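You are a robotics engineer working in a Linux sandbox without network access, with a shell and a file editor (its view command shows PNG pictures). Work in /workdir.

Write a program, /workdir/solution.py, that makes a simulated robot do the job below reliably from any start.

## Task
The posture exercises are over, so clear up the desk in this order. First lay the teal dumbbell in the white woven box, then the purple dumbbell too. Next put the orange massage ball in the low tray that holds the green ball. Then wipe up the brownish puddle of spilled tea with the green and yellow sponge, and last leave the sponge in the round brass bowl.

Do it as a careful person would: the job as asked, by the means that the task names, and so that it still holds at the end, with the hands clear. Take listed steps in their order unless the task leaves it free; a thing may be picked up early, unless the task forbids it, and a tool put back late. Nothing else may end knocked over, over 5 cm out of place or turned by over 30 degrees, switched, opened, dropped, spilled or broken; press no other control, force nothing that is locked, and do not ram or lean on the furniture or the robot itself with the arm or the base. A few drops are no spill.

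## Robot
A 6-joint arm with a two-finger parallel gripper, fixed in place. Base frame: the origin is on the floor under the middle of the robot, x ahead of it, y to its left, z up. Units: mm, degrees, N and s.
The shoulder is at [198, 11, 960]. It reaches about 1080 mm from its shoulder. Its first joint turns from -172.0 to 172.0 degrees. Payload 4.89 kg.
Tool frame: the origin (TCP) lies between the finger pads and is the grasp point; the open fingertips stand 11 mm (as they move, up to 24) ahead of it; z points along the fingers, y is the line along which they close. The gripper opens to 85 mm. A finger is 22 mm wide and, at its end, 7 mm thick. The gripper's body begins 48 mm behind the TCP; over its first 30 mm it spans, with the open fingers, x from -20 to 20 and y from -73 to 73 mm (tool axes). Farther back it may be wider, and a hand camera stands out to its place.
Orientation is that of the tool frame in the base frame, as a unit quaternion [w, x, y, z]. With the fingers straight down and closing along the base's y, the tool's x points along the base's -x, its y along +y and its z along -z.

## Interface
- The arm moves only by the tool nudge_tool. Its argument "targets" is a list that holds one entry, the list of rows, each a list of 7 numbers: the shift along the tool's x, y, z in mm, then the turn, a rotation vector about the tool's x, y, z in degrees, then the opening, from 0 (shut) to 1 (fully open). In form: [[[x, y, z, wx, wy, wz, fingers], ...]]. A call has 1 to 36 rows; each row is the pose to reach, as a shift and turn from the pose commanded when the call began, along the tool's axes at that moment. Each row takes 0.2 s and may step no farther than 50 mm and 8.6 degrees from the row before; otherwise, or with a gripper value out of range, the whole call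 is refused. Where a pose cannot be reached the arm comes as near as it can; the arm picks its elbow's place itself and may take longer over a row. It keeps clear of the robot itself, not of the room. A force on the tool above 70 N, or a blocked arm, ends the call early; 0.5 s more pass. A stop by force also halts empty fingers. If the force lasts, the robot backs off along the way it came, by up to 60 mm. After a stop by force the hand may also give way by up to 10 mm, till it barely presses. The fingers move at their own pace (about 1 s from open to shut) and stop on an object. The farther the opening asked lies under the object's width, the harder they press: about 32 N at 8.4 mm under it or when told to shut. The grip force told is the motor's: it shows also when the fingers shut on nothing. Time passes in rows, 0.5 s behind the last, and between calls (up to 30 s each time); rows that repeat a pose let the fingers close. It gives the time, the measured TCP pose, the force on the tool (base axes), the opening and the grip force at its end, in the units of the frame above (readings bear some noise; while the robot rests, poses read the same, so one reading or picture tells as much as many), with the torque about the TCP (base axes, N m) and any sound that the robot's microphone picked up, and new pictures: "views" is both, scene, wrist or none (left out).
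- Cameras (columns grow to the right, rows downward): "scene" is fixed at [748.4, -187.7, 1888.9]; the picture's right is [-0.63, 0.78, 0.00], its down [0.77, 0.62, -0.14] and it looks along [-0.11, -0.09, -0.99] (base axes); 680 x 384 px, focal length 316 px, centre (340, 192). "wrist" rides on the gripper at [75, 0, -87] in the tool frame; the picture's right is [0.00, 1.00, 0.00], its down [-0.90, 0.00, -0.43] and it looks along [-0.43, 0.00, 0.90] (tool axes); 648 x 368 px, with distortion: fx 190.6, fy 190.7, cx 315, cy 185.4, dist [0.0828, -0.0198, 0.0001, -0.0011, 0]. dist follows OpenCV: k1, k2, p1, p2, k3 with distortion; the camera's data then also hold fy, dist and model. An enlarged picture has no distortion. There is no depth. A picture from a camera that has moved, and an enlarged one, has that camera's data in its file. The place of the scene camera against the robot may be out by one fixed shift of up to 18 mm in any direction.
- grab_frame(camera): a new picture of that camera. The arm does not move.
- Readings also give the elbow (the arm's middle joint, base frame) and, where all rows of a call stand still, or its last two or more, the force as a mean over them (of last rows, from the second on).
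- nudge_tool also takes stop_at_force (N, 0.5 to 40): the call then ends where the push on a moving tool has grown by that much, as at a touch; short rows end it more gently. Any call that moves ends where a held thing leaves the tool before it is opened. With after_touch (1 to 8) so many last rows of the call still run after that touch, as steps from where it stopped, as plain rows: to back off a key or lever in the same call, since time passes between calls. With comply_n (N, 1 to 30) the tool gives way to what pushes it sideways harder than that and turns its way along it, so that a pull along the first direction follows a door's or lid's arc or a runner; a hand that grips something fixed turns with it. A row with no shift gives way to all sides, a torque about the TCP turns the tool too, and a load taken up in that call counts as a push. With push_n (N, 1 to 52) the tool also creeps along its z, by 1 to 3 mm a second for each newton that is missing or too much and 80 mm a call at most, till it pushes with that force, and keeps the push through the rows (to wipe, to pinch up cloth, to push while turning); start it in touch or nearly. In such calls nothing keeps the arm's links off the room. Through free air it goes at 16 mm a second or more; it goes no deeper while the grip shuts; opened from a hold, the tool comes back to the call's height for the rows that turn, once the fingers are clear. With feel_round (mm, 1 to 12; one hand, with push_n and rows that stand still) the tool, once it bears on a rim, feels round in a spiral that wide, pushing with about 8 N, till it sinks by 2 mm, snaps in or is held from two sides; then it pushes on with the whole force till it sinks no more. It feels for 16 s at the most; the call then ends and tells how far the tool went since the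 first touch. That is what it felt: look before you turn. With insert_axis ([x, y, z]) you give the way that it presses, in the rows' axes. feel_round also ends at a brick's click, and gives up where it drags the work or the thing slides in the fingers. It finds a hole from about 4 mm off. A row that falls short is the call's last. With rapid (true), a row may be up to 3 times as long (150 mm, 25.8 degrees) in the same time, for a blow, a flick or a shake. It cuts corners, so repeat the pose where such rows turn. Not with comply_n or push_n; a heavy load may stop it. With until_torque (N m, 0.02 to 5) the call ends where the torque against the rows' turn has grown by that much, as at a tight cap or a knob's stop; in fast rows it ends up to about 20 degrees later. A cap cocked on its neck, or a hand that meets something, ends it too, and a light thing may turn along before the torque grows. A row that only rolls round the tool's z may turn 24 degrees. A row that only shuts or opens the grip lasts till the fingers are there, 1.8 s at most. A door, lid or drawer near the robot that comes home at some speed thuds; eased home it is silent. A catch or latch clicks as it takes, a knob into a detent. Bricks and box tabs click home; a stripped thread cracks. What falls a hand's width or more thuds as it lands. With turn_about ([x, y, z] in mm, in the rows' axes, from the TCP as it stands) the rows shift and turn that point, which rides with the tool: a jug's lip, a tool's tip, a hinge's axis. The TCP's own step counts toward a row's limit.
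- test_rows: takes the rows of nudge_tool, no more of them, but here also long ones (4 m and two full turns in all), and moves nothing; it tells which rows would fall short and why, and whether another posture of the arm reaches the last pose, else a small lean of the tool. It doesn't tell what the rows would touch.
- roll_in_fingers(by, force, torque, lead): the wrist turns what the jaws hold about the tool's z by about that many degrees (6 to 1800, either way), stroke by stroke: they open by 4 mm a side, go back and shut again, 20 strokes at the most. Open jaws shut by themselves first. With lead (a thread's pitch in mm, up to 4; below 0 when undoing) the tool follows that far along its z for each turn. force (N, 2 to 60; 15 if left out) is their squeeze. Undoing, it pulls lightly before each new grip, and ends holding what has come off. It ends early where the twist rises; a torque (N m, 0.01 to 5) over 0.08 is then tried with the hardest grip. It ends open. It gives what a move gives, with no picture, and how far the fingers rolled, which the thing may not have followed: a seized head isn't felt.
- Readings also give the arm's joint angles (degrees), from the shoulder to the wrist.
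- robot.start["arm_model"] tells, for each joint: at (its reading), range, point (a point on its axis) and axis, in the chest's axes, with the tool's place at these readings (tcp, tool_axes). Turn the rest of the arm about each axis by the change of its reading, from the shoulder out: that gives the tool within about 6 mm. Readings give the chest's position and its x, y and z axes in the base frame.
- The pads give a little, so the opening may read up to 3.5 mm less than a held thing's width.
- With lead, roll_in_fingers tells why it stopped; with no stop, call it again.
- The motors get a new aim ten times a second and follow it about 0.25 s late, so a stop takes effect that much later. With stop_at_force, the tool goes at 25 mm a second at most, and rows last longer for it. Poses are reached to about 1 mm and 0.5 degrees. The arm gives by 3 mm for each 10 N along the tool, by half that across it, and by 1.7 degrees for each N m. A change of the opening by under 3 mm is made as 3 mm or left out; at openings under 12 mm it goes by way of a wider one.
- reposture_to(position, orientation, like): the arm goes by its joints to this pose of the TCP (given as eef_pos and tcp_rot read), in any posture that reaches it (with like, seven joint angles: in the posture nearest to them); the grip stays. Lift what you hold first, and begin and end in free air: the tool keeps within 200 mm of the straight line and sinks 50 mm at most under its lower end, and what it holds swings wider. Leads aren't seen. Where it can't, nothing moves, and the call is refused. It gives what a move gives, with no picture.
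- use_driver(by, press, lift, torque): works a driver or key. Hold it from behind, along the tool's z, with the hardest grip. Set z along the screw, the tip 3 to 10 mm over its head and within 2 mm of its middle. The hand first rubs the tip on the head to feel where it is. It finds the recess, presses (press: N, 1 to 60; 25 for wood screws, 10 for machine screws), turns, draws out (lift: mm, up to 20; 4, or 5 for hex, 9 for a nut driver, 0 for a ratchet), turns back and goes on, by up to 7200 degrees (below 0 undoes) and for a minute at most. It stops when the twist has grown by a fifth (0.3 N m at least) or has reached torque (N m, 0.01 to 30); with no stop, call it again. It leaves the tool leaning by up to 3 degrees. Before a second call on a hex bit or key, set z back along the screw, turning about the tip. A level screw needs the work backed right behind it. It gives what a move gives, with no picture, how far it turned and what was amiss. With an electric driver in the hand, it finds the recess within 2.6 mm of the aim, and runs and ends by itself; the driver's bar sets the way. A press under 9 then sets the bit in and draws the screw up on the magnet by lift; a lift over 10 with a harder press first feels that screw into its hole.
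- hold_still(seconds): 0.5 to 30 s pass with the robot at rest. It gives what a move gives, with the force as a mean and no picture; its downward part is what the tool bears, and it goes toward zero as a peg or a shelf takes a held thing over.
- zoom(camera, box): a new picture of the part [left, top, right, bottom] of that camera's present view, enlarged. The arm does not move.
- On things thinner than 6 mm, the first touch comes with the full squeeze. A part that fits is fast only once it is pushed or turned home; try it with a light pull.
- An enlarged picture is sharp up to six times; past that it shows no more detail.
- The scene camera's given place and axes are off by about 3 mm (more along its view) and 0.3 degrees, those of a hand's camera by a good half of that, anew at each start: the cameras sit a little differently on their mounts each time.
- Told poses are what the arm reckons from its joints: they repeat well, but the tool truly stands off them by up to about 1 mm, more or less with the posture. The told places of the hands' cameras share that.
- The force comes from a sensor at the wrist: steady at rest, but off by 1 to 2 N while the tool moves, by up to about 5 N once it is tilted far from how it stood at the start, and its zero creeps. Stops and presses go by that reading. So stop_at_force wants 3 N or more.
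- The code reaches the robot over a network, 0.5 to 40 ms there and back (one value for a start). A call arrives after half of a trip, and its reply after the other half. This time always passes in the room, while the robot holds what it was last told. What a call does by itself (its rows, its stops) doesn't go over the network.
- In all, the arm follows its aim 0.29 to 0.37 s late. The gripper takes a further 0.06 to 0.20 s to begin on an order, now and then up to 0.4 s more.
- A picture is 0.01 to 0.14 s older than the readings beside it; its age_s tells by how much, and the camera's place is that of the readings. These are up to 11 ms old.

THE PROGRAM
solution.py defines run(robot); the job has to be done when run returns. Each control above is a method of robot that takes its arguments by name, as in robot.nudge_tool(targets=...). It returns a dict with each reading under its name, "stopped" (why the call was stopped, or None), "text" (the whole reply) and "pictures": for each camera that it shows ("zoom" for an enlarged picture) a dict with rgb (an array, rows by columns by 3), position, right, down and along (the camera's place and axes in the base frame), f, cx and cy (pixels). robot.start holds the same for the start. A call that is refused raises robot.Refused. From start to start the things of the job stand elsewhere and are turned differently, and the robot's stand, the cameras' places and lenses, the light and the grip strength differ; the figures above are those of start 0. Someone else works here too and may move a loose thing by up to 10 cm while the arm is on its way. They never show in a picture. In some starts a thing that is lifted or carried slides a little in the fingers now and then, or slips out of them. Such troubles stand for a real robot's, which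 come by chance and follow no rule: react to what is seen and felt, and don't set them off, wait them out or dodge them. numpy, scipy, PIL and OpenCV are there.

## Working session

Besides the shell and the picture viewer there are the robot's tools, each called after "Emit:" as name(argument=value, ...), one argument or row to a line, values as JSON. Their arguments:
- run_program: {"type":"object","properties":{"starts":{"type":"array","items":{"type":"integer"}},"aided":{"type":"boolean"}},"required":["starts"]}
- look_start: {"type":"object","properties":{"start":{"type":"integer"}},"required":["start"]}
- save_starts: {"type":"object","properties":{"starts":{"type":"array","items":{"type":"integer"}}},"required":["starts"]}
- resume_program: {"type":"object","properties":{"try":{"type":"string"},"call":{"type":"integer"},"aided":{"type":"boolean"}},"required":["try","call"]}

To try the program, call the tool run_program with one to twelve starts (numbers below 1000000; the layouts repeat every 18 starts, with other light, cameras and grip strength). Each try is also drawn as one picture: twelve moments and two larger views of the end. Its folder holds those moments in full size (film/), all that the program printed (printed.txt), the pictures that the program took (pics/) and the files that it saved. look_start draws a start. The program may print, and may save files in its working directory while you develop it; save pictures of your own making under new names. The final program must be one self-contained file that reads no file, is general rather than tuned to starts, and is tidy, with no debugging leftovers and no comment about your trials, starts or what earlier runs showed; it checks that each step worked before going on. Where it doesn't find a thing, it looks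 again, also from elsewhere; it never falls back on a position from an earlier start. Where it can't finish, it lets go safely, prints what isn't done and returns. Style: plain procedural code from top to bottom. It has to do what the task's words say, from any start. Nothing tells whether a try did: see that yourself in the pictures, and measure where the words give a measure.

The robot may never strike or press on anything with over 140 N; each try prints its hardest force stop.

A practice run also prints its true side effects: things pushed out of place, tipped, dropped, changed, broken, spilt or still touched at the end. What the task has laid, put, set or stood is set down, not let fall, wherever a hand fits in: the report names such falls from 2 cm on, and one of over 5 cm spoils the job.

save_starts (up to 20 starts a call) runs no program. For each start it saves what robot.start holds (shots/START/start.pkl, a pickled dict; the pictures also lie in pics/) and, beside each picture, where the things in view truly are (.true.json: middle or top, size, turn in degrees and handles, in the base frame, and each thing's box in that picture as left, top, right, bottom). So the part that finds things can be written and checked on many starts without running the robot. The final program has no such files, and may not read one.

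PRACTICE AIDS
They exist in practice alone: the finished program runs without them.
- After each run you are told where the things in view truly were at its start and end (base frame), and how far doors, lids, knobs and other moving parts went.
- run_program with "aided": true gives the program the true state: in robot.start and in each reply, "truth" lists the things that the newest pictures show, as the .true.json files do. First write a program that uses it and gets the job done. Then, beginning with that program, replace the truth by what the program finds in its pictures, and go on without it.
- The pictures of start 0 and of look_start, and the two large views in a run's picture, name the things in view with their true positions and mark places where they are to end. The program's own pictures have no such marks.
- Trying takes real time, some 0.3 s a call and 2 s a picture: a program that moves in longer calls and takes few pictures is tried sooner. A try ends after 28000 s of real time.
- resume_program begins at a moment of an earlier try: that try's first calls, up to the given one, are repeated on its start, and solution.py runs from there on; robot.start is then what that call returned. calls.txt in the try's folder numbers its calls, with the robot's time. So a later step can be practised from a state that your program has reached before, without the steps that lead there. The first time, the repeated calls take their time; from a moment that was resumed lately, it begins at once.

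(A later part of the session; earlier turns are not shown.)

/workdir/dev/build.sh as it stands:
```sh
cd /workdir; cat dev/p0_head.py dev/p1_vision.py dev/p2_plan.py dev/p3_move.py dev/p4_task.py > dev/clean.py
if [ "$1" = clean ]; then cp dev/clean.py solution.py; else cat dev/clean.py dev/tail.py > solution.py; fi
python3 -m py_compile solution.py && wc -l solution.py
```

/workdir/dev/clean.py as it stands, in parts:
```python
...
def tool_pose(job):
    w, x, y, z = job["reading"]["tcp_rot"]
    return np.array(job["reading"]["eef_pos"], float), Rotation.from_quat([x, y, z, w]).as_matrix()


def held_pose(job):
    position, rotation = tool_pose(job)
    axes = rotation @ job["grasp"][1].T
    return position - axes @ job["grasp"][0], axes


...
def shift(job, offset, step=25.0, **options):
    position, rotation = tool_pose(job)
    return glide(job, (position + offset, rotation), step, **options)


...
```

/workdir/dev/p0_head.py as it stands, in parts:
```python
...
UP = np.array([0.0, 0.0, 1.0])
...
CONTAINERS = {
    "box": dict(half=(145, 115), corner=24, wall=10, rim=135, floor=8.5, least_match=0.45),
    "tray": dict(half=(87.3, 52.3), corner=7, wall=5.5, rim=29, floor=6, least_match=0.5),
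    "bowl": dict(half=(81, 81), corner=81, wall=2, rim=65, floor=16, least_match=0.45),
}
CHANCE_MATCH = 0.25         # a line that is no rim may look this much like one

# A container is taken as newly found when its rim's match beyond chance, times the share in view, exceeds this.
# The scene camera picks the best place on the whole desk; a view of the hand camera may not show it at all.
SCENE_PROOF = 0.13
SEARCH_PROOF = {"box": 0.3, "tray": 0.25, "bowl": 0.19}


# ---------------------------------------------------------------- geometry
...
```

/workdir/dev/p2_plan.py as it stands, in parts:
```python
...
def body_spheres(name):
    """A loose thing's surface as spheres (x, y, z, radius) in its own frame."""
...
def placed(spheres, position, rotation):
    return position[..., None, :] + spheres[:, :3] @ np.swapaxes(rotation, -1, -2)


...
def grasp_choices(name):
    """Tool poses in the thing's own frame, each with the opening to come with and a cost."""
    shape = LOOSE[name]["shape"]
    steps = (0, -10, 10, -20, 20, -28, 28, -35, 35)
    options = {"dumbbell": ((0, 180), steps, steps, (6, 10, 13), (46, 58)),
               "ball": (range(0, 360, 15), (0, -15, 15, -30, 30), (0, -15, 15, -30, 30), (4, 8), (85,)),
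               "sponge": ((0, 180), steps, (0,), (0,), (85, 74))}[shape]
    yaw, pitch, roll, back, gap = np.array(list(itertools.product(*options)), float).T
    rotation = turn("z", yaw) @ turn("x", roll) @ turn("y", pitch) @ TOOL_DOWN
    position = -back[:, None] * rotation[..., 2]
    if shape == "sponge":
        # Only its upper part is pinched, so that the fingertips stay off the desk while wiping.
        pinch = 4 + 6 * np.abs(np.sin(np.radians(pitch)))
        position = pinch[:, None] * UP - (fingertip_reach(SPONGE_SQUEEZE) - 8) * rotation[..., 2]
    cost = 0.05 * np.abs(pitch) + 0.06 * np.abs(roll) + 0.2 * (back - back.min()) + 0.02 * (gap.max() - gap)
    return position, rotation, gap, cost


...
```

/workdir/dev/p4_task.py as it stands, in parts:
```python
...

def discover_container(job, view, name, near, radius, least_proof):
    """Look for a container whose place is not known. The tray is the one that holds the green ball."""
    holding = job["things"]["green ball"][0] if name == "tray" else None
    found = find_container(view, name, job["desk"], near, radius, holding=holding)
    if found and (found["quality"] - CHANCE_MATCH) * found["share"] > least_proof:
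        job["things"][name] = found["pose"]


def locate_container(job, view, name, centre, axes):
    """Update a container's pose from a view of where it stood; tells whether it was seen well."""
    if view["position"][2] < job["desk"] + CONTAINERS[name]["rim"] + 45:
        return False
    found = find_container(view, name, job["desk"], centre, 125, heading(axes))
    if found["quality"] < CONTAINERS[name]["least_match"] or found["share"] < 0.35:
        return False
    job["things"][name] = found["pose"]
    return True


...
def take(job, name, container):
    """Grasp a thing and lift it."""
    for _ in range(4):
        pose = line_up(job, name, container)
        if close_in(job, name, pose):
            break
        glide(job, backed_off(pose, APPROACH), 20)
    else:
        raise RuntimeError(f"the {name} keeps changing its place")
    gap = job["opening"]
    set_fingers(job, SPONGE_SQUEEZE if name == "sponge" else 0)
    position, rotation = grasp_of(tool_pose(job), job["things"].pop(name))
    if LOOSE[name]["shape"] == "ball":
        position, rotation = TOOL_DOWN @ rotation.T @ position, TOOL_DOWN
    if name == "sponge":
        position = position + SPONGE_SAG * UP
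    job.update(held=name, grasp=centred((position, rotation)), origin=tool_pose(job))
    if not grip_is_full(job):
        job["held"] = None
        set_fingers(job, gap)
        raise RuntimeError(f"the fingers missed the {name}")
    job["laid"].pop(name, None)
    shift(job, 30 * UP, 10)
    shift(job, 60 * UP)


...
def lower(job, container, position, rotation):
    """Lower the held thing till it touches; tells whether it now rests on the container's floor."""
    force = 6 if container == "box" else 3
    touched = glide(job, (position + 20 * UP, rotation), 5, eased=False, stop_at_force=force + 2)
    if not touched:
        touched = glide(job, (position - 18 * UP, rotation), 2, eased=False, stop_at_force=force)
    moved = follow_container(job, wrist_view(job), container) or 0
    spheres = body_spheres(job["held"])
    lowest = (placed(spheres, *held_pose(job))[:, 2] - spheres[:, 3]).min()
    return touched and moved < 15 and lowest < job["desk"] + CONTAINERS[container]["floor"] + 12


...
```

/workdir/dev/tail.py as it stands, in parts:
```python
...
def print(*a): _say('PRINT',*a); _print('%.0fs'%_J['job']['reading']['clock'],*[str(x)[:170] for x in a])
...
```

```bash
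cd /workdir && grep -H 'TRUTH MOVED' runs/0{09,10,11,12,15,16,21,26,27,28,30}_*/log.txt | cut -c6-150; echo; cat runs/0{17,20,29}_*/printed.txt | sort | uniq -c
```

```text
011_start17/log.txt: 15.0 TRUTH MOVED teal dumbbell [ 710. -200.  748.] -> [ 738. -188.  748.]
011_start5/log.txt:  4.7 TRUTH MOVED orange ball [702.  19. 746.] -> [ 860. -160.  752.]
012_start19/log.txt: 14.2 TRUTH MOVED teal dumbbell [ 667. -224.  748.] -> [ 696. -303.  748.]
012_start23/log.txt: 51.6 TRUTH MOVED purple dumbbell [ 647. -306.  741.] -> [ 639. -245.  741.]
012_start23/log.txt: 54.3 TRUTH MOVED purple dumbbell [ 639. -245.  741.] -> [ 634. -210.  741.]
012_start25/log.txt: 53.9 TRUTH MOVED purple dumbbell [ 660. -320.  741.] -> [ 703. -277.  741.]
012_start25/log.txt: 56.7 TRUTH MOVED purple dumbbell [ 703. -277.  741.] -> [ 713. -267.  741.]
015_start32/log.txt: 15.6 TRUTH MOVED teal dumbbell [ 713. -189.  748.] -> [ 744. -248.  748.]
015_start35/log.txt: 80.2 TRUTH MOVED teal dumbbell [ 768. -567.  759.] -> [ 760. -567.  756.]
015_start38/log.txt: 55.2 TRUTH MOVED purple dumbbell [ 660. -320.  741.] -> [ 675. -256.  741.]
016_start43/log.txt: 55.9 TRUTH MOVED purple dumbbell [ 660. -320.  741.] -> [ 690. -362.  741.]
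027_start227/log.txt: 35.3 TRUTH MOVED orange ball [750. -70. 746.] -> [750. -42. 746.]
027_start227/log.txt: 36.8 TRUTH MOVED orange ball [750. -42. 746.] -> [751.   0. 746.]
028_start5/log.txt:  4.7 TRUTH MOVED orange ball [702.  19. 746.] -> [ 860. -160.  752.]
030_start2021/log.txt: 13.4 TRUTH MOVED teal dumbbell [ 665. -173.  748.] -> [ 612. -202.  748.]
030_start2027/log.txt: 39.2 TRUTH MOVED teal dumbbell [ 671. -495.  775.] -> [ 659. -496.  756.]

     34 Done.
      1 Not done: lay the teal dumbbell in the box
      1 Not done: leave the sponge in the bowl
      2 While drawing back: stopped in row 3: the held thing left the tool; the commanded pose is now the measured one
      1 lay the purple dumbbell in the box: stopped in row 5: the held thing left the tool; the commanded pose is now the measured one
      1 lay the purple dumbbell in the box: stopped in row 6: the held thing left the tool; the commanded pose is now the measured one
      1 lay the teal dumbbell in the box: stopped in row 10: the held thing left the tool; the commanded pose is now the measured one
      1 lay the teal dumbbell in the box: stopped in row 5: the held thing left the tool; the commanded pose is now the measured one
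      2 lay the teal dumbbell in the box: stopped in row 6: the held thing left the tool; the commanded pose is now the measured one
      1 lay the teal dumbbell in the box: the box is not where it was
      8 lay the teal dumbbell in the box: the teal dumbbell is nowhere to be seen
      4 leave the sponge in the bowl: there is no room or reach to grasp the sponge
```

```bash
cd /workdir && python3 - <<'E'
def rep(a,b):
    global s
    assert s.count(a)==1,a
    s=s.replace(a,b)
p='dev/p2_plan.py'; s=open(p).read()
rep('(6, 10, 13), (46, 58))','(6, 10, 13, 16), (38, 46, 58))')
open(p,'w').write(s)
p='dev/p4_task.py'; s=open(p).read()
rep('''    if found and (found["quality"] - CHANCE_MATCH) * found["share"] > least_proof:
''','''    if found and proof_of(found) > least_proof:
''')
rep('''def discover_container(''','''def proof_of(match):
    """How much speaks for a container's match: its quality beyond chance, times the share of the rim in view."""
    return (match["quality"] - CHANCE_MATCH) * match["share"]


def discover_container(''')
rep('''    if found["quality"] < CONTAINERS[name]["least_match"] or found["share"] < 0.35:
        return False
''','''    if found["quality"] < CONTAINERS[name]["least_match"] or found["share"] < 0.35:
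        return False
    if np.linalg.norm((found["pose"][0] - centre)[:2]) > 20 and proof_of(found) < PROOF_OF_MOVE:
        return False
''')
rep('''    shift(job, 30 * UP, 10)
    shift(job, 60 * UP)
''','''    # A hand that leans sideways does so to keep off something, so the thing is also drawn away from that.
    closing = tool_pose(job)[1][:, 1]
    shift(job, 30 * UP - 25 * closing[2] * closing * [1, 1, 0], 10)
    shift(job, 60 * UP)
''')
rep('''    """Lower the held thing till it touches; tells whether it now rests on the container's floor."""
    force = 6 if container == "box" else 3
''','''    """Lower the held thing till it touches; tells whether it now rests on the container's floor as planned."""
    planned = position - rotation @ job["grasp"][1].T @ job["grasp"][0]
    force = 6 if container == "box" else 3
''')
rep('''    spheres = body_spheres(job["held"])
    lowest = (placed(spheres, *held_pose(job))[:, 2] - spheres[:, 3]).min()
    return touched and moved < 15 and lowest < job["desk"] + CONTAINERS[container]["floor"] + 12
''','''    return touched and moved < 15 and held_pose(job)[0][2] < planned[2] + 11
''')
open(p,'w').write(s)
p='dev/p0_head.py'; s=open(p).read()
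rep('''# A container is taken as newly found when its rim's match beyond chance, times the share in view, exceeds this.
# The scene camera picks the best place on the whole desk; a view of the hand camera may not show it at all.
''','''# How much proof it takes to believe in a container at a new place. The scene camera picks the best place on the
# whole desk, whereas a view of the hand camera may not show the container at all.
''')
rep('''"bowl": 0.19}
''','''"bowl": 0.19}
PROOF_OF_MOVE = 0.15
''')
open(p,'w').write(s)
E
sh dev/build.sh; cat > dev/t_lower.py <<'E'
import glob,re,numpy as np
for n in ('teal dumbbell','purple dumbbell','orange ball','sponge'):
    R=[]
    for f in sorted(glob.glob('runs/0[123]*/log.txt')):
        if f[5:8]<'015': continue
        L=open(f).read().split('\n'); 
        for i,l in enumerate(L):
            if 'touch True' in l:
                H=[x for x in L[:i] if ' held ' in x and 'in tool' in x][-2:]
                if n in H[-1] and n in H[0]:
                    z=[float(re.search(r'in tool \[([^\]]*)\]',h).group(1).split()[2]) for h in H]
                    R.append((round(float(re.search(r'dz (\S+)',l).group(1))-(z[1]-z[0]),1),f[5:-8]))
    R.sort(); print(n,len(R),R[0][0],R[len(R)//2][0],R[-5:])
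E
python3 dev/t_lower.py; sed -n 36,44p runs/030_start2026/calls.txt
```

```text
1590 solution.py
teal dumbbell 45 -1.7 -0.7 [(0.9, '026_start209'), (2.5, '015_start37'), (2.6, '015_start35'), (9.2, '027_start262'), (14.3, '030_start2027')]
purple dumbbell 44 -0.4 3.0 [(5.4, '027_start227'), (5.5, '030_start2027'), (5.6, '015_start34'), (5.9, '027_start213'), (6.3, '016_start50')]
orange ball 46 -10.1 -3.6 [(-2.3, '016_start49'), (-2.2, '015_start33'), (-2.2, '015_start39'), (-2.1, '015_start30'), (-2.1, '016_start45')]
sponge 42 -11.9 -9.7 [(-8.0, '026_start268'), (-8.0, '028_start246'), (-7.7, '016_start42'), (-7.6, '027_start262'), (-6.5, '015_start36')]
36 75.3 s nudge_tool
37 77.0 s nudge_tool
38 78.5 s nudge_tool
39 81.0 s hold_still
40 82.0 s nudge_tool
41 86.9 s nudge_tool
42 86.9 s grab_frame
43 88.3 s zoom
44 94.4 s nudge_tool
```

Emit:
resume_program(
  try="030_start2026",
  call=41,
  aided=true,
)

```text
start 2026: the program ran to its end; ended at 376 s after 156 calls; force stops 0; side effects: none; picture: runs/031_start2026/film.png
truly, at the start (base frame, mm): dumbbell middle [660.0, -250.0, 748.0], turned 0.0 degrees; woven box middle [675.0, -726.0, 782.0], turned 89.0 degrees; dumbbell middle [683.0, -353.0, 741.0], turned 9.0 degrees; massage ball middle [698.0, -82.0, 746.0], turned 94.0 degrees; ball tray top [887.0, -188.0, 721.0], turned 111.0 degrees; sponge middle [587.0, -94.0, 731.0]; medium metal bowl middle [864.0, 75.0, 748.0], turned 1.0 degrees
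truly, at the end (base frame, mm): dumbbell middle [674.0, -676.0, 756.0], turned 179.0 degrees; woven box middle [674.0, -727.0, 782.0], turned 89.0 degrees; dumbbell middle [679.0, -799.0, 749.0], turned 15.0 degrees; massage ball middle [898.0, -219.0, 752.0], turned -156.0 degrees; ball tray top [887.0, -188.0, 721.0], turned 111.0 degrees; sponge middle [865.0, 76.0, 746.0]; medium metal bowl middle [864.0, 75.0, 748.0], turned 1.0 degrees
truly, parts that move: timer dial turns from 0 (shut) to 270 (open) degrees: 0 at the start, 0 to 0 on the way, 0 at the end; start key slides from 0 (shut) to 2 (open) mm: -0 at the start, -0 to -0 on the way, -0 at the end
374s Done.
```

```bash
cd /workdir && sed -n '/== lay the teal/,/== lay the purple/p' runs/031_start2026/log.txt | cut -c1-210 | grep -v -E 'loose (orange|green|sponge)'; grep calib runs/031_start2026/log.txt
```

```text
145.6 == lay the teal dumbbell in the box None
145.6 plan grasp purple dumbbell at [ 704.8 -531.6  755.1] lean 28 j6 135 spare 144 46.0 1.0s
149.4 #33  loose teal dumbbell -
149.4 #33  loose purple dumbbell q 0.94 s 0.89 [ 696.3 -549.2  741. ] err [-0.7 -2.2  0. ] 0.3 tilt 60 
149.4 plan grasp purple dumbbell at [ 696.4 -540.   754.1] lean 35 j6 133 spare 156 38.0 0.6s
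151.4 #35  loose teal dumbbell -
151.4 #35  loose purple dumbbell q 0.94 s 0.90 [ 696.3 -548.6  741. ] err [-0.7 -1.6  0. ] 0.4 tilt 60 
151.4 plan grasp purple dumbbell at [ 696.3 -539.4  754.1] lean 35 j6 132 spare 157 38.0 0.7s
153.9 #37  track purple dumbbell q 0.96 [-0.1  0.1  0. ] err [-0.9 -1.5  0. ] 0.4 tilt 60
153.9 #37  track purple dumbbell q 0.96 [0. 0. 0.] err [-0.7 -1.6  0. ] 0.4 tilt 60
153.9 wrist 0.0
157.5 #39  track purple dumbbell q 0.98 [-0.7  0.   0. ] err [-1.4 -1.5  0. ] 0.4 tilt 60
159.6 #40 fingers 0 28.9 26.9 F [0.3, 2.4, 1.5] [696.9, -539.0, 753.5]
167.9 #45  track purple dumbbell q 0.99 [-0.2 -0.2  0.9] err [-0.3  0.   0.4] 0.2 tilt 60
167.9 #45  held purple dumbbell in tool [-0.8 -0.  15. ] pitch 0.4 roll 35.4 err [-0.5  0.5  0.1] 0.2 tilt 60 gap 28.9 26.9 F [0.5, 0.5, -8.4]
167.9 #45  cont box q 0.32 s 0.08 [ 674.7 -727.6  715. ] err [ 0.7 -0.6] 0.3 tilt 0
167.9 #45  loose teal dumbbell q 0.98 s 0.85 [ 672.9 -676.7  756. ] err [-1.1 -0.7  0. ] -0.3 tilt 0 
169.9 #47  track purple dumbbell q 0.98 [ 0.1 -2.5 -2.4] err [-0.4 -0.9  0.4] 0.2 tilt 62
169.9 #47  held purple dumbbell in tool [-1.3  0.  18.4] pitch 0.5 roll 36.7 err [-0.5 -0.4  0. ] 0.2 tilt 62 gap 28.9 26.5 F [0.3, -0.5, -8.7]
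169.9 #47  cont box q 0.60 s 0.20 [ 669.6 -726.9  715. ] err [-4.4  0.1] 1.0 tilt 0
169.9 #47  loose teal dumbbell q 0.97 s 0.94 [ 673.  -676.6  756. ] err [-1.  -0.6  0. ] -0.2 tilt 0 
171.8 #49  track purple dumbbell q 0.98 [ 0.7 -1.  -0.2] err [ 0.1 -1.   0.3] 0.4 tilt 62
171.8 #49  held purple dumbbell in tool [-0.9 -0.  19.2] pitch 0.7 roll 35.6 err [-0.1 -0.3 -0.2] 0.4 tilt 62 gap 28.9 26.7 F [0.3, 0.3, -7.9]
171.8 #49  cont box q 0.93 s 0.41 [ 670.6 -730.5  715. ] err [-3.4 -3.5] 1.0 tilt 0
171.8 #49  loose teal dumbbell q 0.96 s 0.95 [ 673.2 -676.9  756. ] err [-0.8 -0.9  0. ] -0.3 tilt 0 
180.1 #52 STOP stopped in row 15: the force on the tool changed by as much as was asked; the commanded pose now lies on the row's line, as far al [676.5, -789.4, 763.9] F [0.3, -1.8, -5.8] gap 28.9 27.2
183.5 #53  track purple dumbbell q 0.98 [-0.7  0.6  2.6] err [-1.2  0.1  2. ] -0.4 tilt 61
183.5 #53  held purple dumbbell in tool [-1.4 -0.  16.6] pitch -0.2 roll 37.9 err [-1.3  0.8  1.5] -0.4 tilt 61 gap 28.9 27.2 F [0.3, -1.8, -5.8]
183.5 #53 touch True at [ 676.8 -789.4  764.2] lean 36 j6 105 spare 25 dz -0.3 F [0.3, -1.8, -5.8]
185.5 #54 fingers 46 46.4 0.0 F [1.5, 0.2, 2.1] [676.6, -789.3, 763.9]
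190.4 #57  cont box q 0.74 s 0.47 [ 672.6 -728.1  715. ] err [-1.4 -1.1] 0.1 tilt 0
190.4 #57  loose teal dumbbell q 0.97 s 0.94 [ 672.9 -677.   756. ] err [-1.1 -1.   0. ] -0.4 tilt 0 
190.4 #57  loose purple dumbbell q 0.94 s 0.92 [ 679.  -800.3  749.5] err [-0.  -1.3  0.5] -0.1 tilt 60 
190.4 == lay the purple dumbbell in the box None
 92.3 calib [0. 0. 0.] 715.0 wrist 0.0
```

View /workdir/runs/031_start2026/film.png

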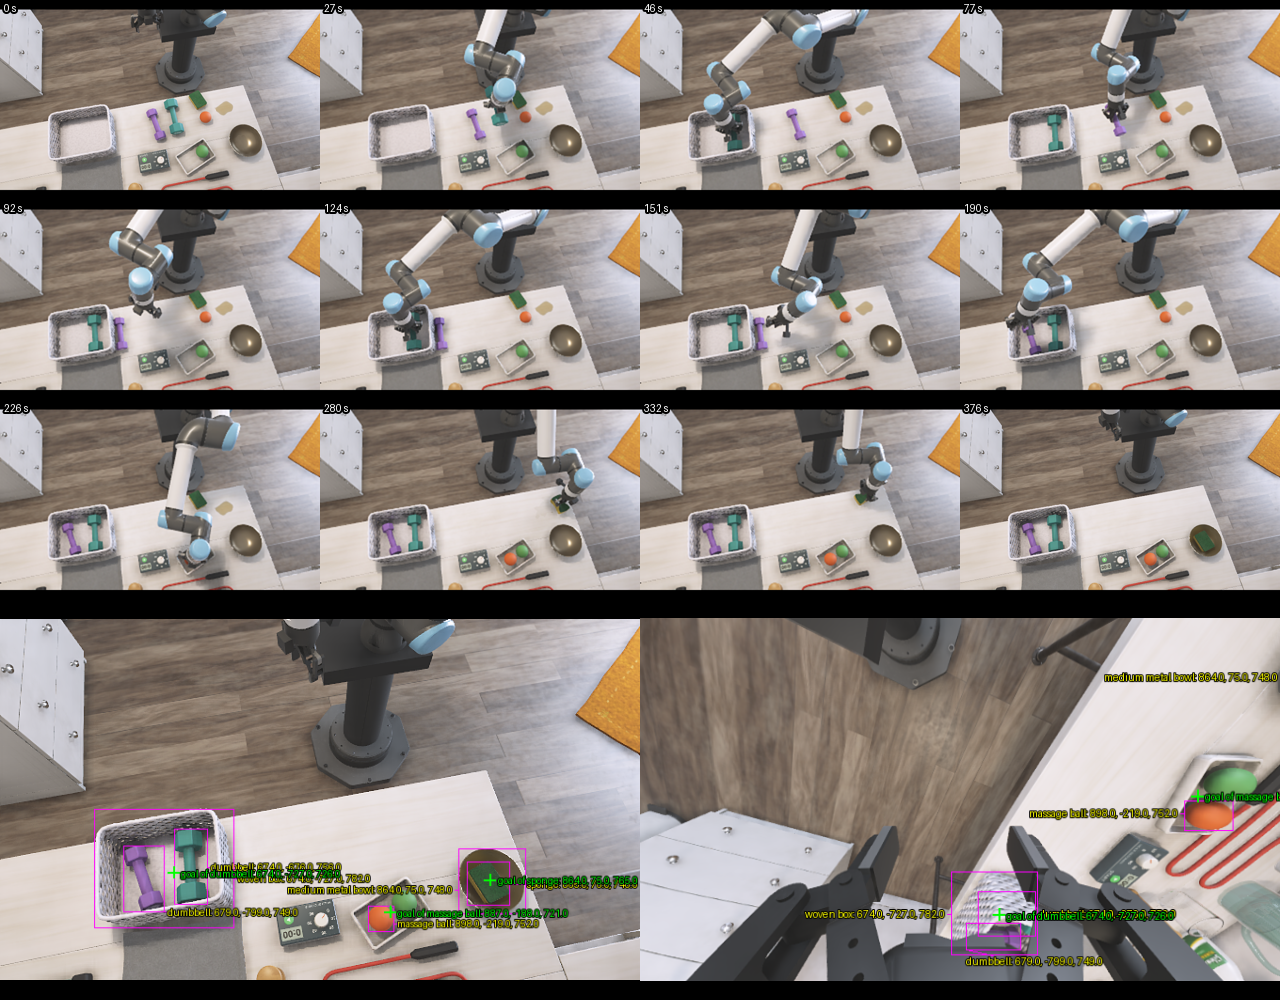

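```bash
cd /workdir && ls && ls dev && ls runs | tail -5 && wc -l dev/p*.py && cat dev/build.sh dev/sum.sh
```

```text
__pycache__
dev
pics
runs
shots
solution.py
start0
__pycache__
base.py
build.sh
clean.py
clean_v1.py
clean_v2.py
col.py
final_v1.py
final_v2.py
gr.py
m0.png
m1.png
m2.png
mont.py
o1.txt
o2.txt
o3.txt
ov.py
p0_head.py
p1_vision.py
p2_plan.py
p3_move.py
p4_task.py
rim_bowl.pkl
rim_box.pkl
rim_tray.pkl
sum.sh
t.png
t2.png
t_1014.py
t_2027.py
t_after.py
t_ball.py
t_bowl.png
t_box.png
t_box2.py
t_cal.py
t_calview.py
t_cmp.py
t_cont.py
t_dark.py
t_depth.py
t_edge.py
t_film.py
t_fp.py
t_fp2.py
t_hand.py
t_hand2.py
t_hand3.py
t_held.py
t_inside.py
t_lower.py
t_margin.py
t_mask.py
t_plan.py
t_pud.py
t_purple.py
t_reg.py
t_rim.py
t_room.py
t_scale.py
t_scene.py
t_scene2.py
t_sp.py
t_stats.py
t_tea.py
t_teal.py
t_tray.png
tail.py
tile.py
029_start2027
030_start2021
030_start2026
030_start2027
031_start2026
  134 dev/p0_head.py
  368 dev/p1_vision.py
  303 dev/p2_plan.py
  128 dev/p3_move.py
  547 dev/p4_task.py
 1480 total
cd /workdir; cat dev/p0_head.py dev/p1_vision.py dev/p2_plan.py dev/p3_move.py dev/p4_task.py > dev/clean.py
if [ "$1" = clean ]; then cp dev/clean.py solution.py; else cat dev/clean.py dev/tail.py > solution.py; fi
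python3 -m py_compile solution.py && wc -l solution.py
cd /workdir; for d in runs/$1_start*; do echo "--- $d"; grep -E 'PRINT|MOVED|SHORT|touch False|track|ASLANT|Traceback' $d/log.txt | cut -c1-170 | grep -vE 'track .* q (0\.[89]|1\.0)|PRINT Done' ; done
```

```bash
cd /workdir && cat dev/p0_head.py dev/p1_vision.py
```

```text
"""Clear the desk: both dumbbells into the box, the ball into the tray, wipe up the tea, the sponge into the bowl.

The scene camera finds the things roughly and the hand camera measures them just before each grasp and
each set-down. Lengths are in mm and angles in degrees. A pose is a pair (position, rotation matrix).
"""
import itertools

import cv2
import numpy as np
from scipy.optimize import least_squares, minimize
from scipy.spatial.transform import Rotation

UP = np.array([0.0, 0.0, 1.0])
TOOL_DOWN = np.diag([-1.0, 1.0, -1.0])
USUAL_DESK_HEIGHT = 715.0
CLUTTER_HEIGHT = 60.0       # low things of no concern to the job reach this high over the desk
FULL_GAP = 85.0
APPROACH = 130.0            # the hand measures a thing from this far before the grasp
RELEASE_BACK_OFF = 28.0
SPONGE_SQUEEZE = 37.0       # the opening at which the sponge is held
SPONGE_SAG = 6.0            # how far the pinched sponge is pushed out of the fingers
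WIPING_FORCE = 6.0
LANE_WIDTH = 60.0
HOPELESS = 150.0            # a plan that costs more would run into something

# Loose things: size along their own x, y and z, the width that the fingers grip, how far the middle lies above
# what the thing rests on, and colours (hue from, hue to, least saturation and, where it matters, least value).
LOOSE = {
    "teal dumbbell": dict(shape="dumbbell", size=(187, 74, 65), width=29, rest=32.5,
                          colours=[(158, 194, 0.22), (165, 188, 0.17), (193, 202, 0.25, 0.62)]),
    "purple dumbbell": dict(shape="dumbbell", size=(168, 58, 52), width=29, rest=26,
                            colours=[(252, 296, 0.19), (236, 253, 0.3)]),
    "orange ball": dict(shape="ball", size=(63, 63, 63), width=61, rest=31.5, colours=[(6, 29, 0.42), (8, 22, 0.36)]),
    "green ball": dict(shape="ball", size=(63, 63, 63), width=61, rest=31.5, colours=[(90, 145, 0.22)]),
    "sponge": dict(shape="sponge", size=(90, 60, 32), width=60, rest=16,
                   colours=[(90, 150, 0.22), (108, 140, 0.13), (43, 91, 0.3)]),
}
LOOK_ALIKE = {"sponge": "green ball", "green ball": "sponge"}
HANDLE_LENGTH = 98.0

# Containers: half length, half width and corner radius of the rim's middle line, the wall's thickness, and
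# the heights over the desk of the rim and of the level on which a thing comes to rest.
CONTAINERS = {
    "box": dict(half=(145, 115), corner=24, wall=10, rim=135, floor=8.5, least_match=0.45),
    "tray": dict(half=(87.3, 52.3), corner=7, wall=5.5, rim=29, floor=6, least_match=0.5),
    "bowl": dict(half=(81, 81), corner=81, wall=2, rim=65, floor=16, least_match=0.45),
}
CHANCE_MATCH = 0.25         # a line that is no rim may look this much like one

# How much proof it takes to believe in a container at a new place. The scene camera picks the best place on the
# whole desk, whereas a view of the hand camera may not show the container at all.
SCENE_PROOF = 0.13
SEARCH_PROOF = {"box": 0.3, "tray": 0.25, "bowl": 0.19}
PROOF_OF_MOVE = 0.15


# ---------------------------------------------------------------- geometry

def turn(axis, degrees):
    """Rotation matrix (or matrices) about a base axis, given by its letter."""
    return spin(np.multiply.outer(degrees, np.eye(3)["xyz".index(axis)]))


def spin(vector):
    """Rotation matrix (or matrices) of a rotation vector."""
    return Rotation.from_rotvec(vector, degrees=True).as_matrix()


def spin_of(matrix):
    return Rotation.from_matrix(matrix).as_rotvec(degrees=True)


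def unit(vector):
    return vector / np.maximum(np.linalg.norm(vector, axis=-1, keepdims=True), 1e-9)


def heading(matrix):
    """Direction of a frame's x axis, seen from above."""
    return np.degrees(np.arctan2(matrix[..., 1, 0], matrix[..., 0, 0]))


def ring(x, radius, corners):
    angles = np.arange(corners) * 2 * np.pi / corners
    return np.column_stack([np.full(corners, float(x)), radius * np.cos(angles), radius * np.sin(angles)])


def rounded_rectangle(half, corner, spacing):
    """Evenly spaced points on the outline of a rectangle with round corners."""
    angles = np.radians(np.concatenate([np.linspace(90 * k, 90 * k + 90, 16) for k in range(4)]))
    centres = np.repeat([[1, 1], [-1, 1], [-1, -1], [1, -1]], 16, axis=0) * (np.array(half) - corner)
    line = centres + corner * np.column_stack([np.cos(angles), np.sin(angles)])
    line = np.vstack([line, line[:1]])
    run = np.concatenate([[0], np.cumsum(np.linalg.norm(np.diff(line, axis=0), axis=1))])
    stations = np.linspace(0, run[-1], int(run[-1] / spacing), endpoint=False)
    return np.column_stack([np.interp(stations, run, line[:, k]) for k in range(2)])


def convex_parts(name):
    """A loose thing as a list of convex parts, each given by points in the thing's own frame."""
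    length, width, height = LOOSE[name]["size"]
    shape = LOOSE[name]["shape"]
    if shape == "dumbbell":
        radius = (width / 2 + height / 3 ** 0.5) / 2
        inner, outer = HANDLE_LENGTH / 2, length / 2
        head = np.vstack([ring(inner, radius - 3, 6), ring(inner + 3, radius, 6),
                          ring(outer - 3, radius, 6), ring(outer, radius - 3, 6)])
        handle = np.vstack([ring(x, LOOSE[name]["width"] / 2, 16) for x in (-inner - 10, inner + 10)])
        return [head, -head, handle]
    if shape == "ball":
        return [np.vstack([ring(length / 2 * np.sin(a), length / 2 * np.cos(a), 24)
                           for a in np.radians(np.arange(-84, 85, 12))])]
    edge = rounded_rectangle((length / 2, width / 2), 6, 4)
    return [np.vstack([np.column_stack([edge, np.full(len(edge), z)]) for z in (-height / 2, height / 2)])]


def fingertip_reach(gap):
    """How far the fingertips stand ahead of the TCP at this opening."""
    return np.sqrt(57.0 ** 2 - (gap / 2 - 6) ** 2) - 32.7


def hand_parts(gap):
    """The hand as groups of spheres (x, y, z, radius) in the tool frame: both fingers first, then the rest."""
    tip, pad = fingertip_reach(gap), gap / 2
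    finger = [(x, pad + 3.5, tip - 3.5, 3.5) for x in (-7.5, 0, 7.5)]
    finger += [(x, pad + 6.3, tip - back, 6.5) for x in (-5, 5) for back in (13, 24, 35)]
    knuckle, root = np.array([pad + 24.5, tip - 49]), np.array([62, -58 - 0.32 * gap])
    link = [(x, *(knuckle + (root - knuckle) * k / 4), 7) for x in (-8, 8) for k in range(5)]
    link += [(x, y, z, 8) for x in (-12, 12) for y, z in ((pad + 8, tip - 45), (13, -75))]
    finger, link, mirror = np.array(finger), np.array(link), np.array([1, -1, 1, 1])
    palm = np.array([(0, y, z, 20) for y in (-21, 0, 21) for z in (-66, -86)], float)
    rear = np.array([(0, 0, -125, 40), (0, 0, -155, 40), (0, 0, -190, 42), (0, 0, -242, 62),
                     (-38, 0, -96, 21), (80, 0, -99, 22), (55, 0, -113, 10)], float)
    return [finger, finger * mirror, link, link * mirror, palm, rear]


# ---------------------------------------------------------------- pictures

def project(view, points):
    offset = points - view["position"]
    depth = np.maximum(offset @ view["along"], 2.0)
    return np.stack([view["cx"] + view["f"] * (offset @ view["right"]) / depth,
                     view["cy"] + view["f"] * (offset @ view["down"]) / depth], axis=-1)


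def back_project(view, pixels, height):
    """Where the rays through these pixels meet the level plane at this height."""
    rays = (view["along"] + np.outer((pixels[:, 0] - view["cx"]) / view["f"], view["right"])
            + np.outer((pixels[:, 1] - view["cy"]) / view["f"], view["down"]))
    return view["position"] + rays * ((height - view["position"][2]) / np.minimum(rays[:, 2], -0.05))[:, None]


def outlines(view, parts, pose):
    """The outline in the picture of each convex part."""
    projected = [project(view, pose[0] + part @ pose[1].T) for part in parts]
    return [pixels[cv2.convexHull(pixels.astype(np.float32), returnPoints=False)[:, 0]] for pixels in projected]


def silhouette(view, parts, pose, margin=0):
    mask = np.zeros(view["seen"].shape, np.uint8)
    for outline in outlines(view, parts, pose):
        cv2.fillConvexPoly(mask, np.round(np.clip(outline, -3000, 3000) * 8).astype(np.int32), 1, shift=3)
    return grow(mask, margin)


def grow(mask, pixels):
    kernel = cv2.getStructuringElement(cv2.MORPH_ELLIPSE, (2 * pixels + 1, 2 * pixels + 1))
    return cv2.dilate(mask.astype(np.uint8), kernel) > 0


def prepare(picture):
    """A view: the picture without distortion, in colours measured against the pale desk."""
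    view = {key: np.array(picture[key], float) for key in ("position", "right", "down", "along")}
    view.update(f=picture["f"], cx=picture["cx"] - 0.5, cy=picture["cy"] - 0.5)
    rgb = picture["rgb"].astype(np.float32) / 255
    seen = np.ones(rgb.shape[:2], np.float32)
    if picture.get("dist") is not None:
        lens = np.array([[view["f"], 0, view["cx"]], [0, picture.get("fy", view["f"]), view["cy"]], [0, 0, 1]])
        plain = np.array([[view["f"], 0, view["cx"]], [0, view["f"], view["cy"]], [0, 0, 1]])
        rgb, seen = (cv2.undistort(layer, lens, np.array(picture["dist"], float), None, plain) for layer in (rgb, seen))
    rgb = cv2.GaussianBlur(rgb, (0, 0), 0.7)
    brightest = rgb.max(axis=2)
    pale = (rgb.min(axis=2) > 0.75 * brightest) & (brightest >= np.percentile(brightest, 65))
    white = np.median(rgb[pale], axis=0) if pale.any() else np.ones(3, np.float32)
    view["rgb"] = rgb / np.maximum(white, 0.05)
    view["hsv"] = cv2.cvtColor(view["rgb"], cv2.COLOR_RGB2HSV)
    view["seen"] = ~grow(np.pad(seen < 0.99, 1, constant_values=True), 2)[1:-1, 1:-1]
    return view


def hide_hand(view, tool, gap):
    """Mark the pixels that the hand covers as unseen."""
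    steps = np.vstack([np.eye(3), -np.eye(3)])
    parts = [(group[:, None, :3] + group[:, None, 3:] * steps).reshape(-1, 3) for group in hand_parts(gap)[:-1]]
    hand = silhouette(view, parts, tool, 5)
    black = (view["hsv"][..., 1] < 0.2) & (view["hsv"][..., 2] < 0.4)
    view["seen"] = view["seen"] & ~hand & ~grow(black & grow(hand, 20), 2)


def hue_mask(hsv, low, high, saturation, value=0.07):
    return (hsv[..., 0] > low) & (hsv[..., 0] < high) & (hsv[..., 1] > saturation) & (hsv[..., 2] > value)


def colour_mask(view, colours):
    mask = np.any([hue_mask(view["hsv"], *colour) for colour in colours], axis=0)
    return cv2.morphologyEx(mask.astype(np.uint8), cv2.MORPH_OPEN, np.ones((3, 3), np.uint8)) * view["seen"]


def top_view(view, layer, centre, height, half, cell):
    """A layer of the view as seen from straight above on a level plane; also what is seen, and the cells' places."""
    ticks = np.arange(-half, half + cell, cell)
    places = np.stack(np.meshgrid(centre[0] + ticks, centre[1] + ticks), axis=-1)
    pixels = project(view, np.dstack([places, np.full(places.shape[:2], height)])).astype(np.float32)
    pixels_per_cell = cell * view["f"] / max(view["position"][2] - height, 50)
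    if pixels_per_cell > 1.5:
        layer = cv2.GaussianBlur(layer, (0, 0), 0.35 * pixels_per_cell)
    seen = cv2.remap(view["seen"].astype(np.float32), pixels, None, cv2.INTER_LINEAR) > 0.99
    return cv2.remap(layer, pixels, None, cv2.INTER_LINEAR), seen, places


# ---------------------------------------------------------------- finding loose things

def fit_outline(view, parts, mask, pose, slack, axes=None):
    """Shift and turn a pose till the thing's outline lies on the mask's edge.

    slack tells how far it may be expected to go along and about each of the axes (its own if none are given);
    0 holds it.
    """
    axes = pose[1] if axes is None else axes
    edge = mask & grow(~mask, 1) & ~grow(~view["seen"], 1)
    pixels = np.argwhere(edge)[:, ::-1].astype(float)
    pixels = pixels[::max(1, len(pixels) // 250)]
    if len(pixels) < 12:
        return pose
    slack = np.array(slack, float)
    free = slack > 0
    pixel_size = max((pose[0] - view["position"]) @ view["along"], 50) / view["f"]

    def moved(values):
        change = np.zeros(6)
        change[free] = values
        return pose[0] + axes @ change[:3], spin(axes @ change[3:]) @ pose[1]

    def misfit(values, tolerance):
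        distance = np.full(len(pixels), np.inf)
        for outline in outlines(view, parts, moved(values)):
            sides = np.roll(outline, -1, axis=0) - outline
            normals = unit(np.column_stack([sides[:, 1], -sides[:, 0]]))
            distance = np.minimum(distance, (pixels @ normals.T - (outline * normals).sum(axis=1)).max(axis=1))
        error = (distance + 0.5) / tolerance
        # An edge inside the outline may be that of something in front, so it pulls less than one outside.
        cost = np.where(error > 0, 2 * (np.sqrt(1 + error ** 2) - 1), np.log1p(error ** 2))
        return np.concatenate([np.sign(error) * np.sqrt(cost), values / slack[free]])

    values = np.zeros(free.sum())
    for tolerance in (max(2.5, 6 / pixel_size), max(1.0, 1 / pixel_size)):
        values = least_squares(misfit, values, args=(tolerance,), max_nfev=25, xtol=1e-3, ftol=1e-4).x
    return moved(values)


def agreement(view, parts, mask, pose):
    """How well a pose's silhouette and the mask agree (0 to 1), and the share of the silhouette that is seen."""
    shape = silhouette(view, parts, pose)
    whole = sum(cv2.contourArea(outline.astype(np.float32)) for outline in outlines(view, parts, pose))
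    union = ((shape | mask) & view["seen"]).sum()
    return (shape & mask & view["seen"]).sum() / max(union, 1), (shape & view["seen"]).sum() / max(whole, 1)


def blobs_of(view, name, colours, level, near, radius):
    """Masks of the patches in these colours that are about as large as the thing and lie near enough."""
    spec = LOOSE[name]
    footprint = spec["size"][0] * spec["size"][1]
    count, labels, stats, middles = cv2.connectedComponentsWithStats(colour_mask(view, colours))
    places = back_project(view, middles, level + spec["rest"])
    pixel_size = ((places - view["position"]) @ view["along"]) / view["f"]
    areas = stats[:, cv2.CC_STAT_AREA] * pixel_size ** 2
    for label in range(1, count):
        if 0.15 * footprint < areas[label] < 6 * footprint and np.linalg.norm(places[label, :2] - near[:2]) <= radius:
            members = [label]
            if spec["shape"] == "dumbbell":
                members = [k for k in range(1, count) if areas[k] > 0.03 * footprint
                           and np.linalg.norm(places[k] - places[label]) < spec["size"][0]]
            yield np.isin(labels, members)


def best_match(matches):
    return max((match for match in matches if match["share"] > 0.4), key=lambda match: match["quality"], default=None)


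def fit_blob(view, name, mask, level):
    """The best match to one patch of a thing that lies flat on this level, or None."""
    parts, shape = convex_parts(name), LOOSE[name]["shape"]
    points = back_project(view, np.argwhere(mask)[:, ::-1], level + LOOSE[name]["rest"])
    axis = np.linalg.eigh(np.cov(points[:, :2].T))[1][:, -1]
    yaw = np.degrees(np.arctan2(axis[1], axis[0]))
    slack = (50, 50, 0, 0, 0, 0 if shape == "ball" else 40)
    matches = []
    for extra in (0, 60, 120) if shape == "sponge" else (0,):
        pose = fit_outline(view, parts, mask, (points.mean(axis=0), turn("z", yaw + extra)), slack)
        quality, share = agreement(view, parts, mask, pose)
        matches.append(dict(pose=pose, quality=quality, share=share, mask=mask))
    return best_match(matches)


def find_loose(view, name, level, near, radius):
    """The best match for a loose thing that rests on about this level: its pose and quality, or None."""
    colours = LOOSE[name]["colours"]
    matches = []
    # Brass can pass for the sponge's yellow, so without a good match the sponge is sought by its green alone.
    for palette in (colours, colours[:-1]) if name == "sponge" else (colours,):
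        for mask in blobs_of(view, name, palette, level, near, radius):
            found = fit_blob(view, name, mask, level)
            rival = found and name in LOOK_ALIKE and fit_blob(view, LOOK_ALIKE[name], mask, level)
            if found and (not rival or rival["quality"] < found["quality"] + 0.15):
                matches.append(found)
        if any(match["quality"] > 0.75 for match in matches):
            break
    return best_match(matches)


def track_loose(view, name, pose, slack, axes):
    """The match for a loose thing whose pose is nearly known."""
    parts = convex_parts(name)
    count, labels = cv2.connectedComponents(colour_mask(view, LOOSE[name]["colours"]))
    expected = silhouette(view, parts, pose)
    mask = np.isin(labels, [k for k in range(1, count) if expected[labels == k].mean() > 0.3])
    matches = [dict(pose=guess, quality=agreement(view, parts, mask, guess)[0], mask=mask)
               for guess in (fit_outline(view, parts, mask, pose, slack, axes), pose)]
    return matches[0] if matches[0]["quality"] > matches[1]["quality"] - 0.02 else matches[1]


def find_aslant(view, name, level, flat):
    """A match for a dumbbell that lies on or leans against something, if that fits clearly better than flat."""
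    parts, best, to_beat = convex_parts(name), flat, flat["quality"] + 0.04
    for pitch in (0, -30, 30):
        guess = (flat["pose"][0] + abs(pitch) * UP, flat["pose"][1] @ turn("y", pitch))
        position, rotation = fit_outline(view, parts, flat["mask"], guess, (40, 40, 40, 15, 25, 25))
        quality, share = agreement(view, parts, flat["mask"], (position, rotation))
        lowest = (position + np.vstack(parts) @ rotation.T)[:, 2].min()
        if quality > to_beat and share > 0.4 and lowest > level - 10 and position[2] > flat["pose"][0][2] + 6:
            unrolled = turn("z", heading(rotation)) @ turn("y", -np.degrees(np.arcsin(rotation[2, 0])))
            best, to_beat = dict(flat, pose=(position, unrolled), quality=quality, share=share), quality
    return best


# ---------------------------------------------------------------- finding containers

def blur_seen(layer, seen, sigma):
    weight = seen.astype(np.float32)
    return cv2.GaussianBlur(layer * weight, (0, 0), sigma) / np.maximum(cv2.GaussianBlur(weight, (0, 0), sigma), 1e-3)


def rim_evidence(name, rgb, seen, cell, first_sight, shaded):
    """Maps that tell a container's rim, each with how far outside the rim's middle line it is to be read."""
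    wall = CONTAINERS[name]["wall"]
    grey, hsv = rgb.mean(axis=2), cv2.cvtColor(rgb, cv2.COLOR_RGB2HSV)
    if name == "bowl":
        warmth = (rgb[..., 0] - rgb[..., 2]) / np.maximum(rgb[..., 0], 0.05)
        brass = np.clip((warmth - 0.1) / 0.06, -1, 1)
        brass[hue_mask(hsv, 60, 360, 0.1) | (warmth > 0.55)] = -1
        shade = np.clip((0.72 - grey) / 0.2, -1, 1)
        maps = [(0.15 * brass, -3), (0.15 * brass, -9), (0.15 * brass, -20), (0.15 * shade, -3), (0.1 * shade, -8),
                (-0.15 * shade, 4), (-0.15 * brass, 4)]
        if first_sight:
            # Wood is brown like brass, but does not end at the rim.
            maps.append((-0.3 * np.maximum(np.minimum(brass, shade), 0), 14))
        return maps
    around = blur_seen(grey, seen, wall / cell)
    ridge = np.clip((blur_seen(grey, seen, 0.2 * wall / cell) - around) / (0.1 * np.maximum(around, 0.1)), -1, 1)
    maps = [(0.65 * np.where(hsv[..., 1] > 0.2, -1, ridge), 0), (-0.35 * ridge, -wall)]
    if name == "box" and first_sight:
        # The outline of any dark patch looks like a rim, but the box is pale inside, save for the dumbbells.
        dumbbells = grow(hue_mask(hsv, 150, 300, 0.17), round(12 / cell))
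        dark = np.clip(((0.6 if shaded else 0.8) - grey) / 0.15, 0, 1)
        maps.append((-0.5 * dark * ~dumbbells, -90))
    return maps


def find_container(view, name, desk, centre, radius, last_yaw=None, holding=None):
    """The best match for a container's rim within radius of centre: its pose, quality and the share seen.

    With last_yaw it was last seen at centre: it is taken to be little turned, and to stand there unless another
    place fits clearly better. holding is a point that must lie inside it.
    """
    spec = CONTAINERS[name]
    cell = 1.5 if name == "tray" else 2.5
    span = int(np.hypot(*spec["half"]) / cell) + 8
    rim_height = desk + spec["rim"] - 0.3 * spec["wall"]
    rgb, seen, places = top_view(view, view["rgb"], centre, rim_height, radius + (span + 8) * cell, cell)
    under_hand = view["position"][2] < desk + 600
    layers = []
    for evidence, offset in rim_evidence(name, rgb, seen, cell, last_yaw is None, under_hand):
        line = rounded_rectangle(np.add(spec["half"], offset), max(spec["corner"] + offset, 1), 3)
        layers.append((((evidence - (0 if layers else CHANCE_MATCH)) * seen).astype(np.float32), line))

    def likeness(middle, yaw):
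        if last_yaw is None:
            return 0
        turned = 0 if name == "bowl" else (yaw - last_yaw + 90) % 180 - 90
        return 0.08 * np.exp(-(((middle - centre[:2]) / 14) ** 2).sum(axis=-1) - (turned / 4) ** 2)

    middles = places[span:-span, span:-span]
    allowed = np.linalg.norm(middles - centre[:2], axis=2) <= radius
    best = (-np.inf, None)
    yaws = np.arange(0, 180, 3.0) if last_yaw is None else last_yaw + np.arange(-24, 25, 3.0)
    for yaw in (0,) if name == "bowl" else yaws:
        axes = turn("z", yaw)[:2, :2]
        score = likeness(middles, yaw)
        for evidence, line in layers:
            template = np.zeros((2 * span + 1, 2 * span + 1), np.float32)
            np.add.at(template, tuple(np.round(line @ axes.T / cell + span).astype(int).T[::-1]), 1 / len(line))
            score = score + cv2.matchTemplate(evidence, template, cv2.TM_CCORR)
        fits = allowed
        if holding is not None:
            fits = fits & (np.abs((holding[:2] - middles) @ axes) < np.subtract(spec["half"], 18)).all(axis=2)
        score = np.where(fits, score, -np.inf)
        cell_index = np.unravel_index(score.argmax(), score.shape)
        if score[cell_index] > best[0]:
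            best = (score[cell_index], np.append(middles[cell_index], yaw))
    if best[1] is None:
        return None

    # A guess is x, y and yaw, and by how much the camera is higher over the rim than it is taken to be.
    foot, depth = view["position"][:2], view["position"][2] - rim_height

    def mean_along(layer, line, guess):
        points = foot + (guess[:2] + line @ turn("z", guess[2])[:2, :2].T - foot) * depth / (depth + guess[3])
        cells = ((points - places[0, 0]) / cell).astype(np.float32)
        return float(cv2.remap(layer, cells[None], None, cv2.INTER_LINEAR).mean())

    def share(guess):
        return mean_along(seen.astype(np.float32), layers[0][1], guess)

    def quality(guess):
        along_rim = sum(mean_along(*layer, guess) for layer in layers) / max(share(guess), 0.35)
        return CHANCE_MATCH + along_rim - (guess[3] / 35) ** 2

    guesses = [np.append(best[1], 0)]
    if last_yaw is not None:
        guesses += [np.array([*centre[:2], last_yaw, higher]) for higher in (-5, 5)]
    fits = [minimize(lambda guess: -quality(guess) - likeness(guess[:2], guess[2]), first, method="Nelder-Mead",
                     options=dict(initial_simplex=first + np.eye(5, 4, -1) * [1.5, 1.5, 1.5, 3], xatol=0.1))
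            for first in guesses]
    fit = min(fits, key=lambda result: result.fun).x
    return dict(pose=(np.append(fit[:2], desk), turn("z", fit[2])), quality=quality(fit), share=share(fit))


# ---------------------------------------------------------------- finding the tea

def bare_desk(hsv):
    return (hsv[..., 1] < 0.13) & (hsv[..., 2] > 0.55)


def tan_patches(view, desk, centre, half, cell):
    """Each tan patch on the desk's plane: its cells' places, and how unlike tea it looks (0 is just like tea)."""
    rgb, seen, places = top_view(view, view["rgb"], centre, desk, half, cell)
    hsv = cv2.cvtColor(rgb, cv2.COLOR_RGB2HSV)
    tan = hue_mask(hsv, 25, 60, 0.13, 0.45) & seen
    count, labels, stats, _ = cv2.connectedComponentsWithStats(tan.astype(np.uint8))
    pale, patches = bare_desk(hsv), []
    for label in range(1, count):
        if not 6 < stats[label, cv2.CC_STAT_AREA] * cell ** 2 < 40000:
            continue
        patch = labels == label
        core = ~grow(~patch, round(5 / cell))
        hue, saturation, value = hsv[core if core.any() else patch].T
        surround = grow(patch, round(15 / cell)) & ~grow(patch, round(5 / cell)) & seen
        pale_share = pale[surround].sum() / max(surround.sum(), 1)
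        signs = [(np.median(hue) - 42) / 5, (np.median(saturation) - 0.27) / 0.07, value.std() / 0.05,
                 (1 - pale_share) / 0.15, max(0.7 - core.sum() / patch.sum(), 0) / 0.15]
        patches.append(dict(points=places[patch], area=patch.sum() * cell ** 2, pale_share=pale_share,
                            oddness=np.linalg.norm(signs)))
    return patches


def find_puddle(view, desk, centre, half):
    """The places that the puddle covers, or None."""
    patches = [patch for patch in tan_patches(view, desk, centre, half, 2.5)
               if patch["area"] > 800 and patch["oddness"] < 2.8]
    return min(patches, key=lambda patch: patch["oddness"])["points"] if patches else None


def desk_edges(view, desk, centre):
    """The edges of the desk's corner near centre, each as an outward normal and a distance along it."""
    cell = 2.5
    grey, seen, places = top_view(view, view["rgb"].mean(axis=2), centre, desk, 280, cell)
    grey = cv2.GaussianBlur(grey, (0, 0), 1.0)
    inside = ~grow(~seen, 4) & (np.linalg.norm(places - centre[:2], axis=2) < 280)
    slope = np.stack(np.gradient(grey)[::-1], axis=-1)[inside]
    candidates = []
    for normal in turn("z", np.arange(0, 360, 2))[:, :2, 0]:
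        station = np.round((places[inside] - centre[:2]) @ normal / cell).astype(int)
        darkening = np.tanh(-slope @ normal / 0.05)
        length = np.bincount(station[station > 8], darkening[station > 8]) * cell
        candidates.append((length.max(), normal, centre[:2] @ normal + cell * length.argmax()))
    corner = max(zip(candidates, candidates[45:] + candidates[:45]), key=lambda pair: pair[0][0] + pair[1][0])
    return [(normal, distance) for length, normal, distance in corner if length > 150]


def room_to_edge(edges, points):
    """How far points lie inside the desk's edges."""
    rooms = [distance - points[..., :2] @ normal for normal, distance in edges]
    return np.min(rooms + [np.full(points.shape[:-1], 500.0)], axis=0)
```

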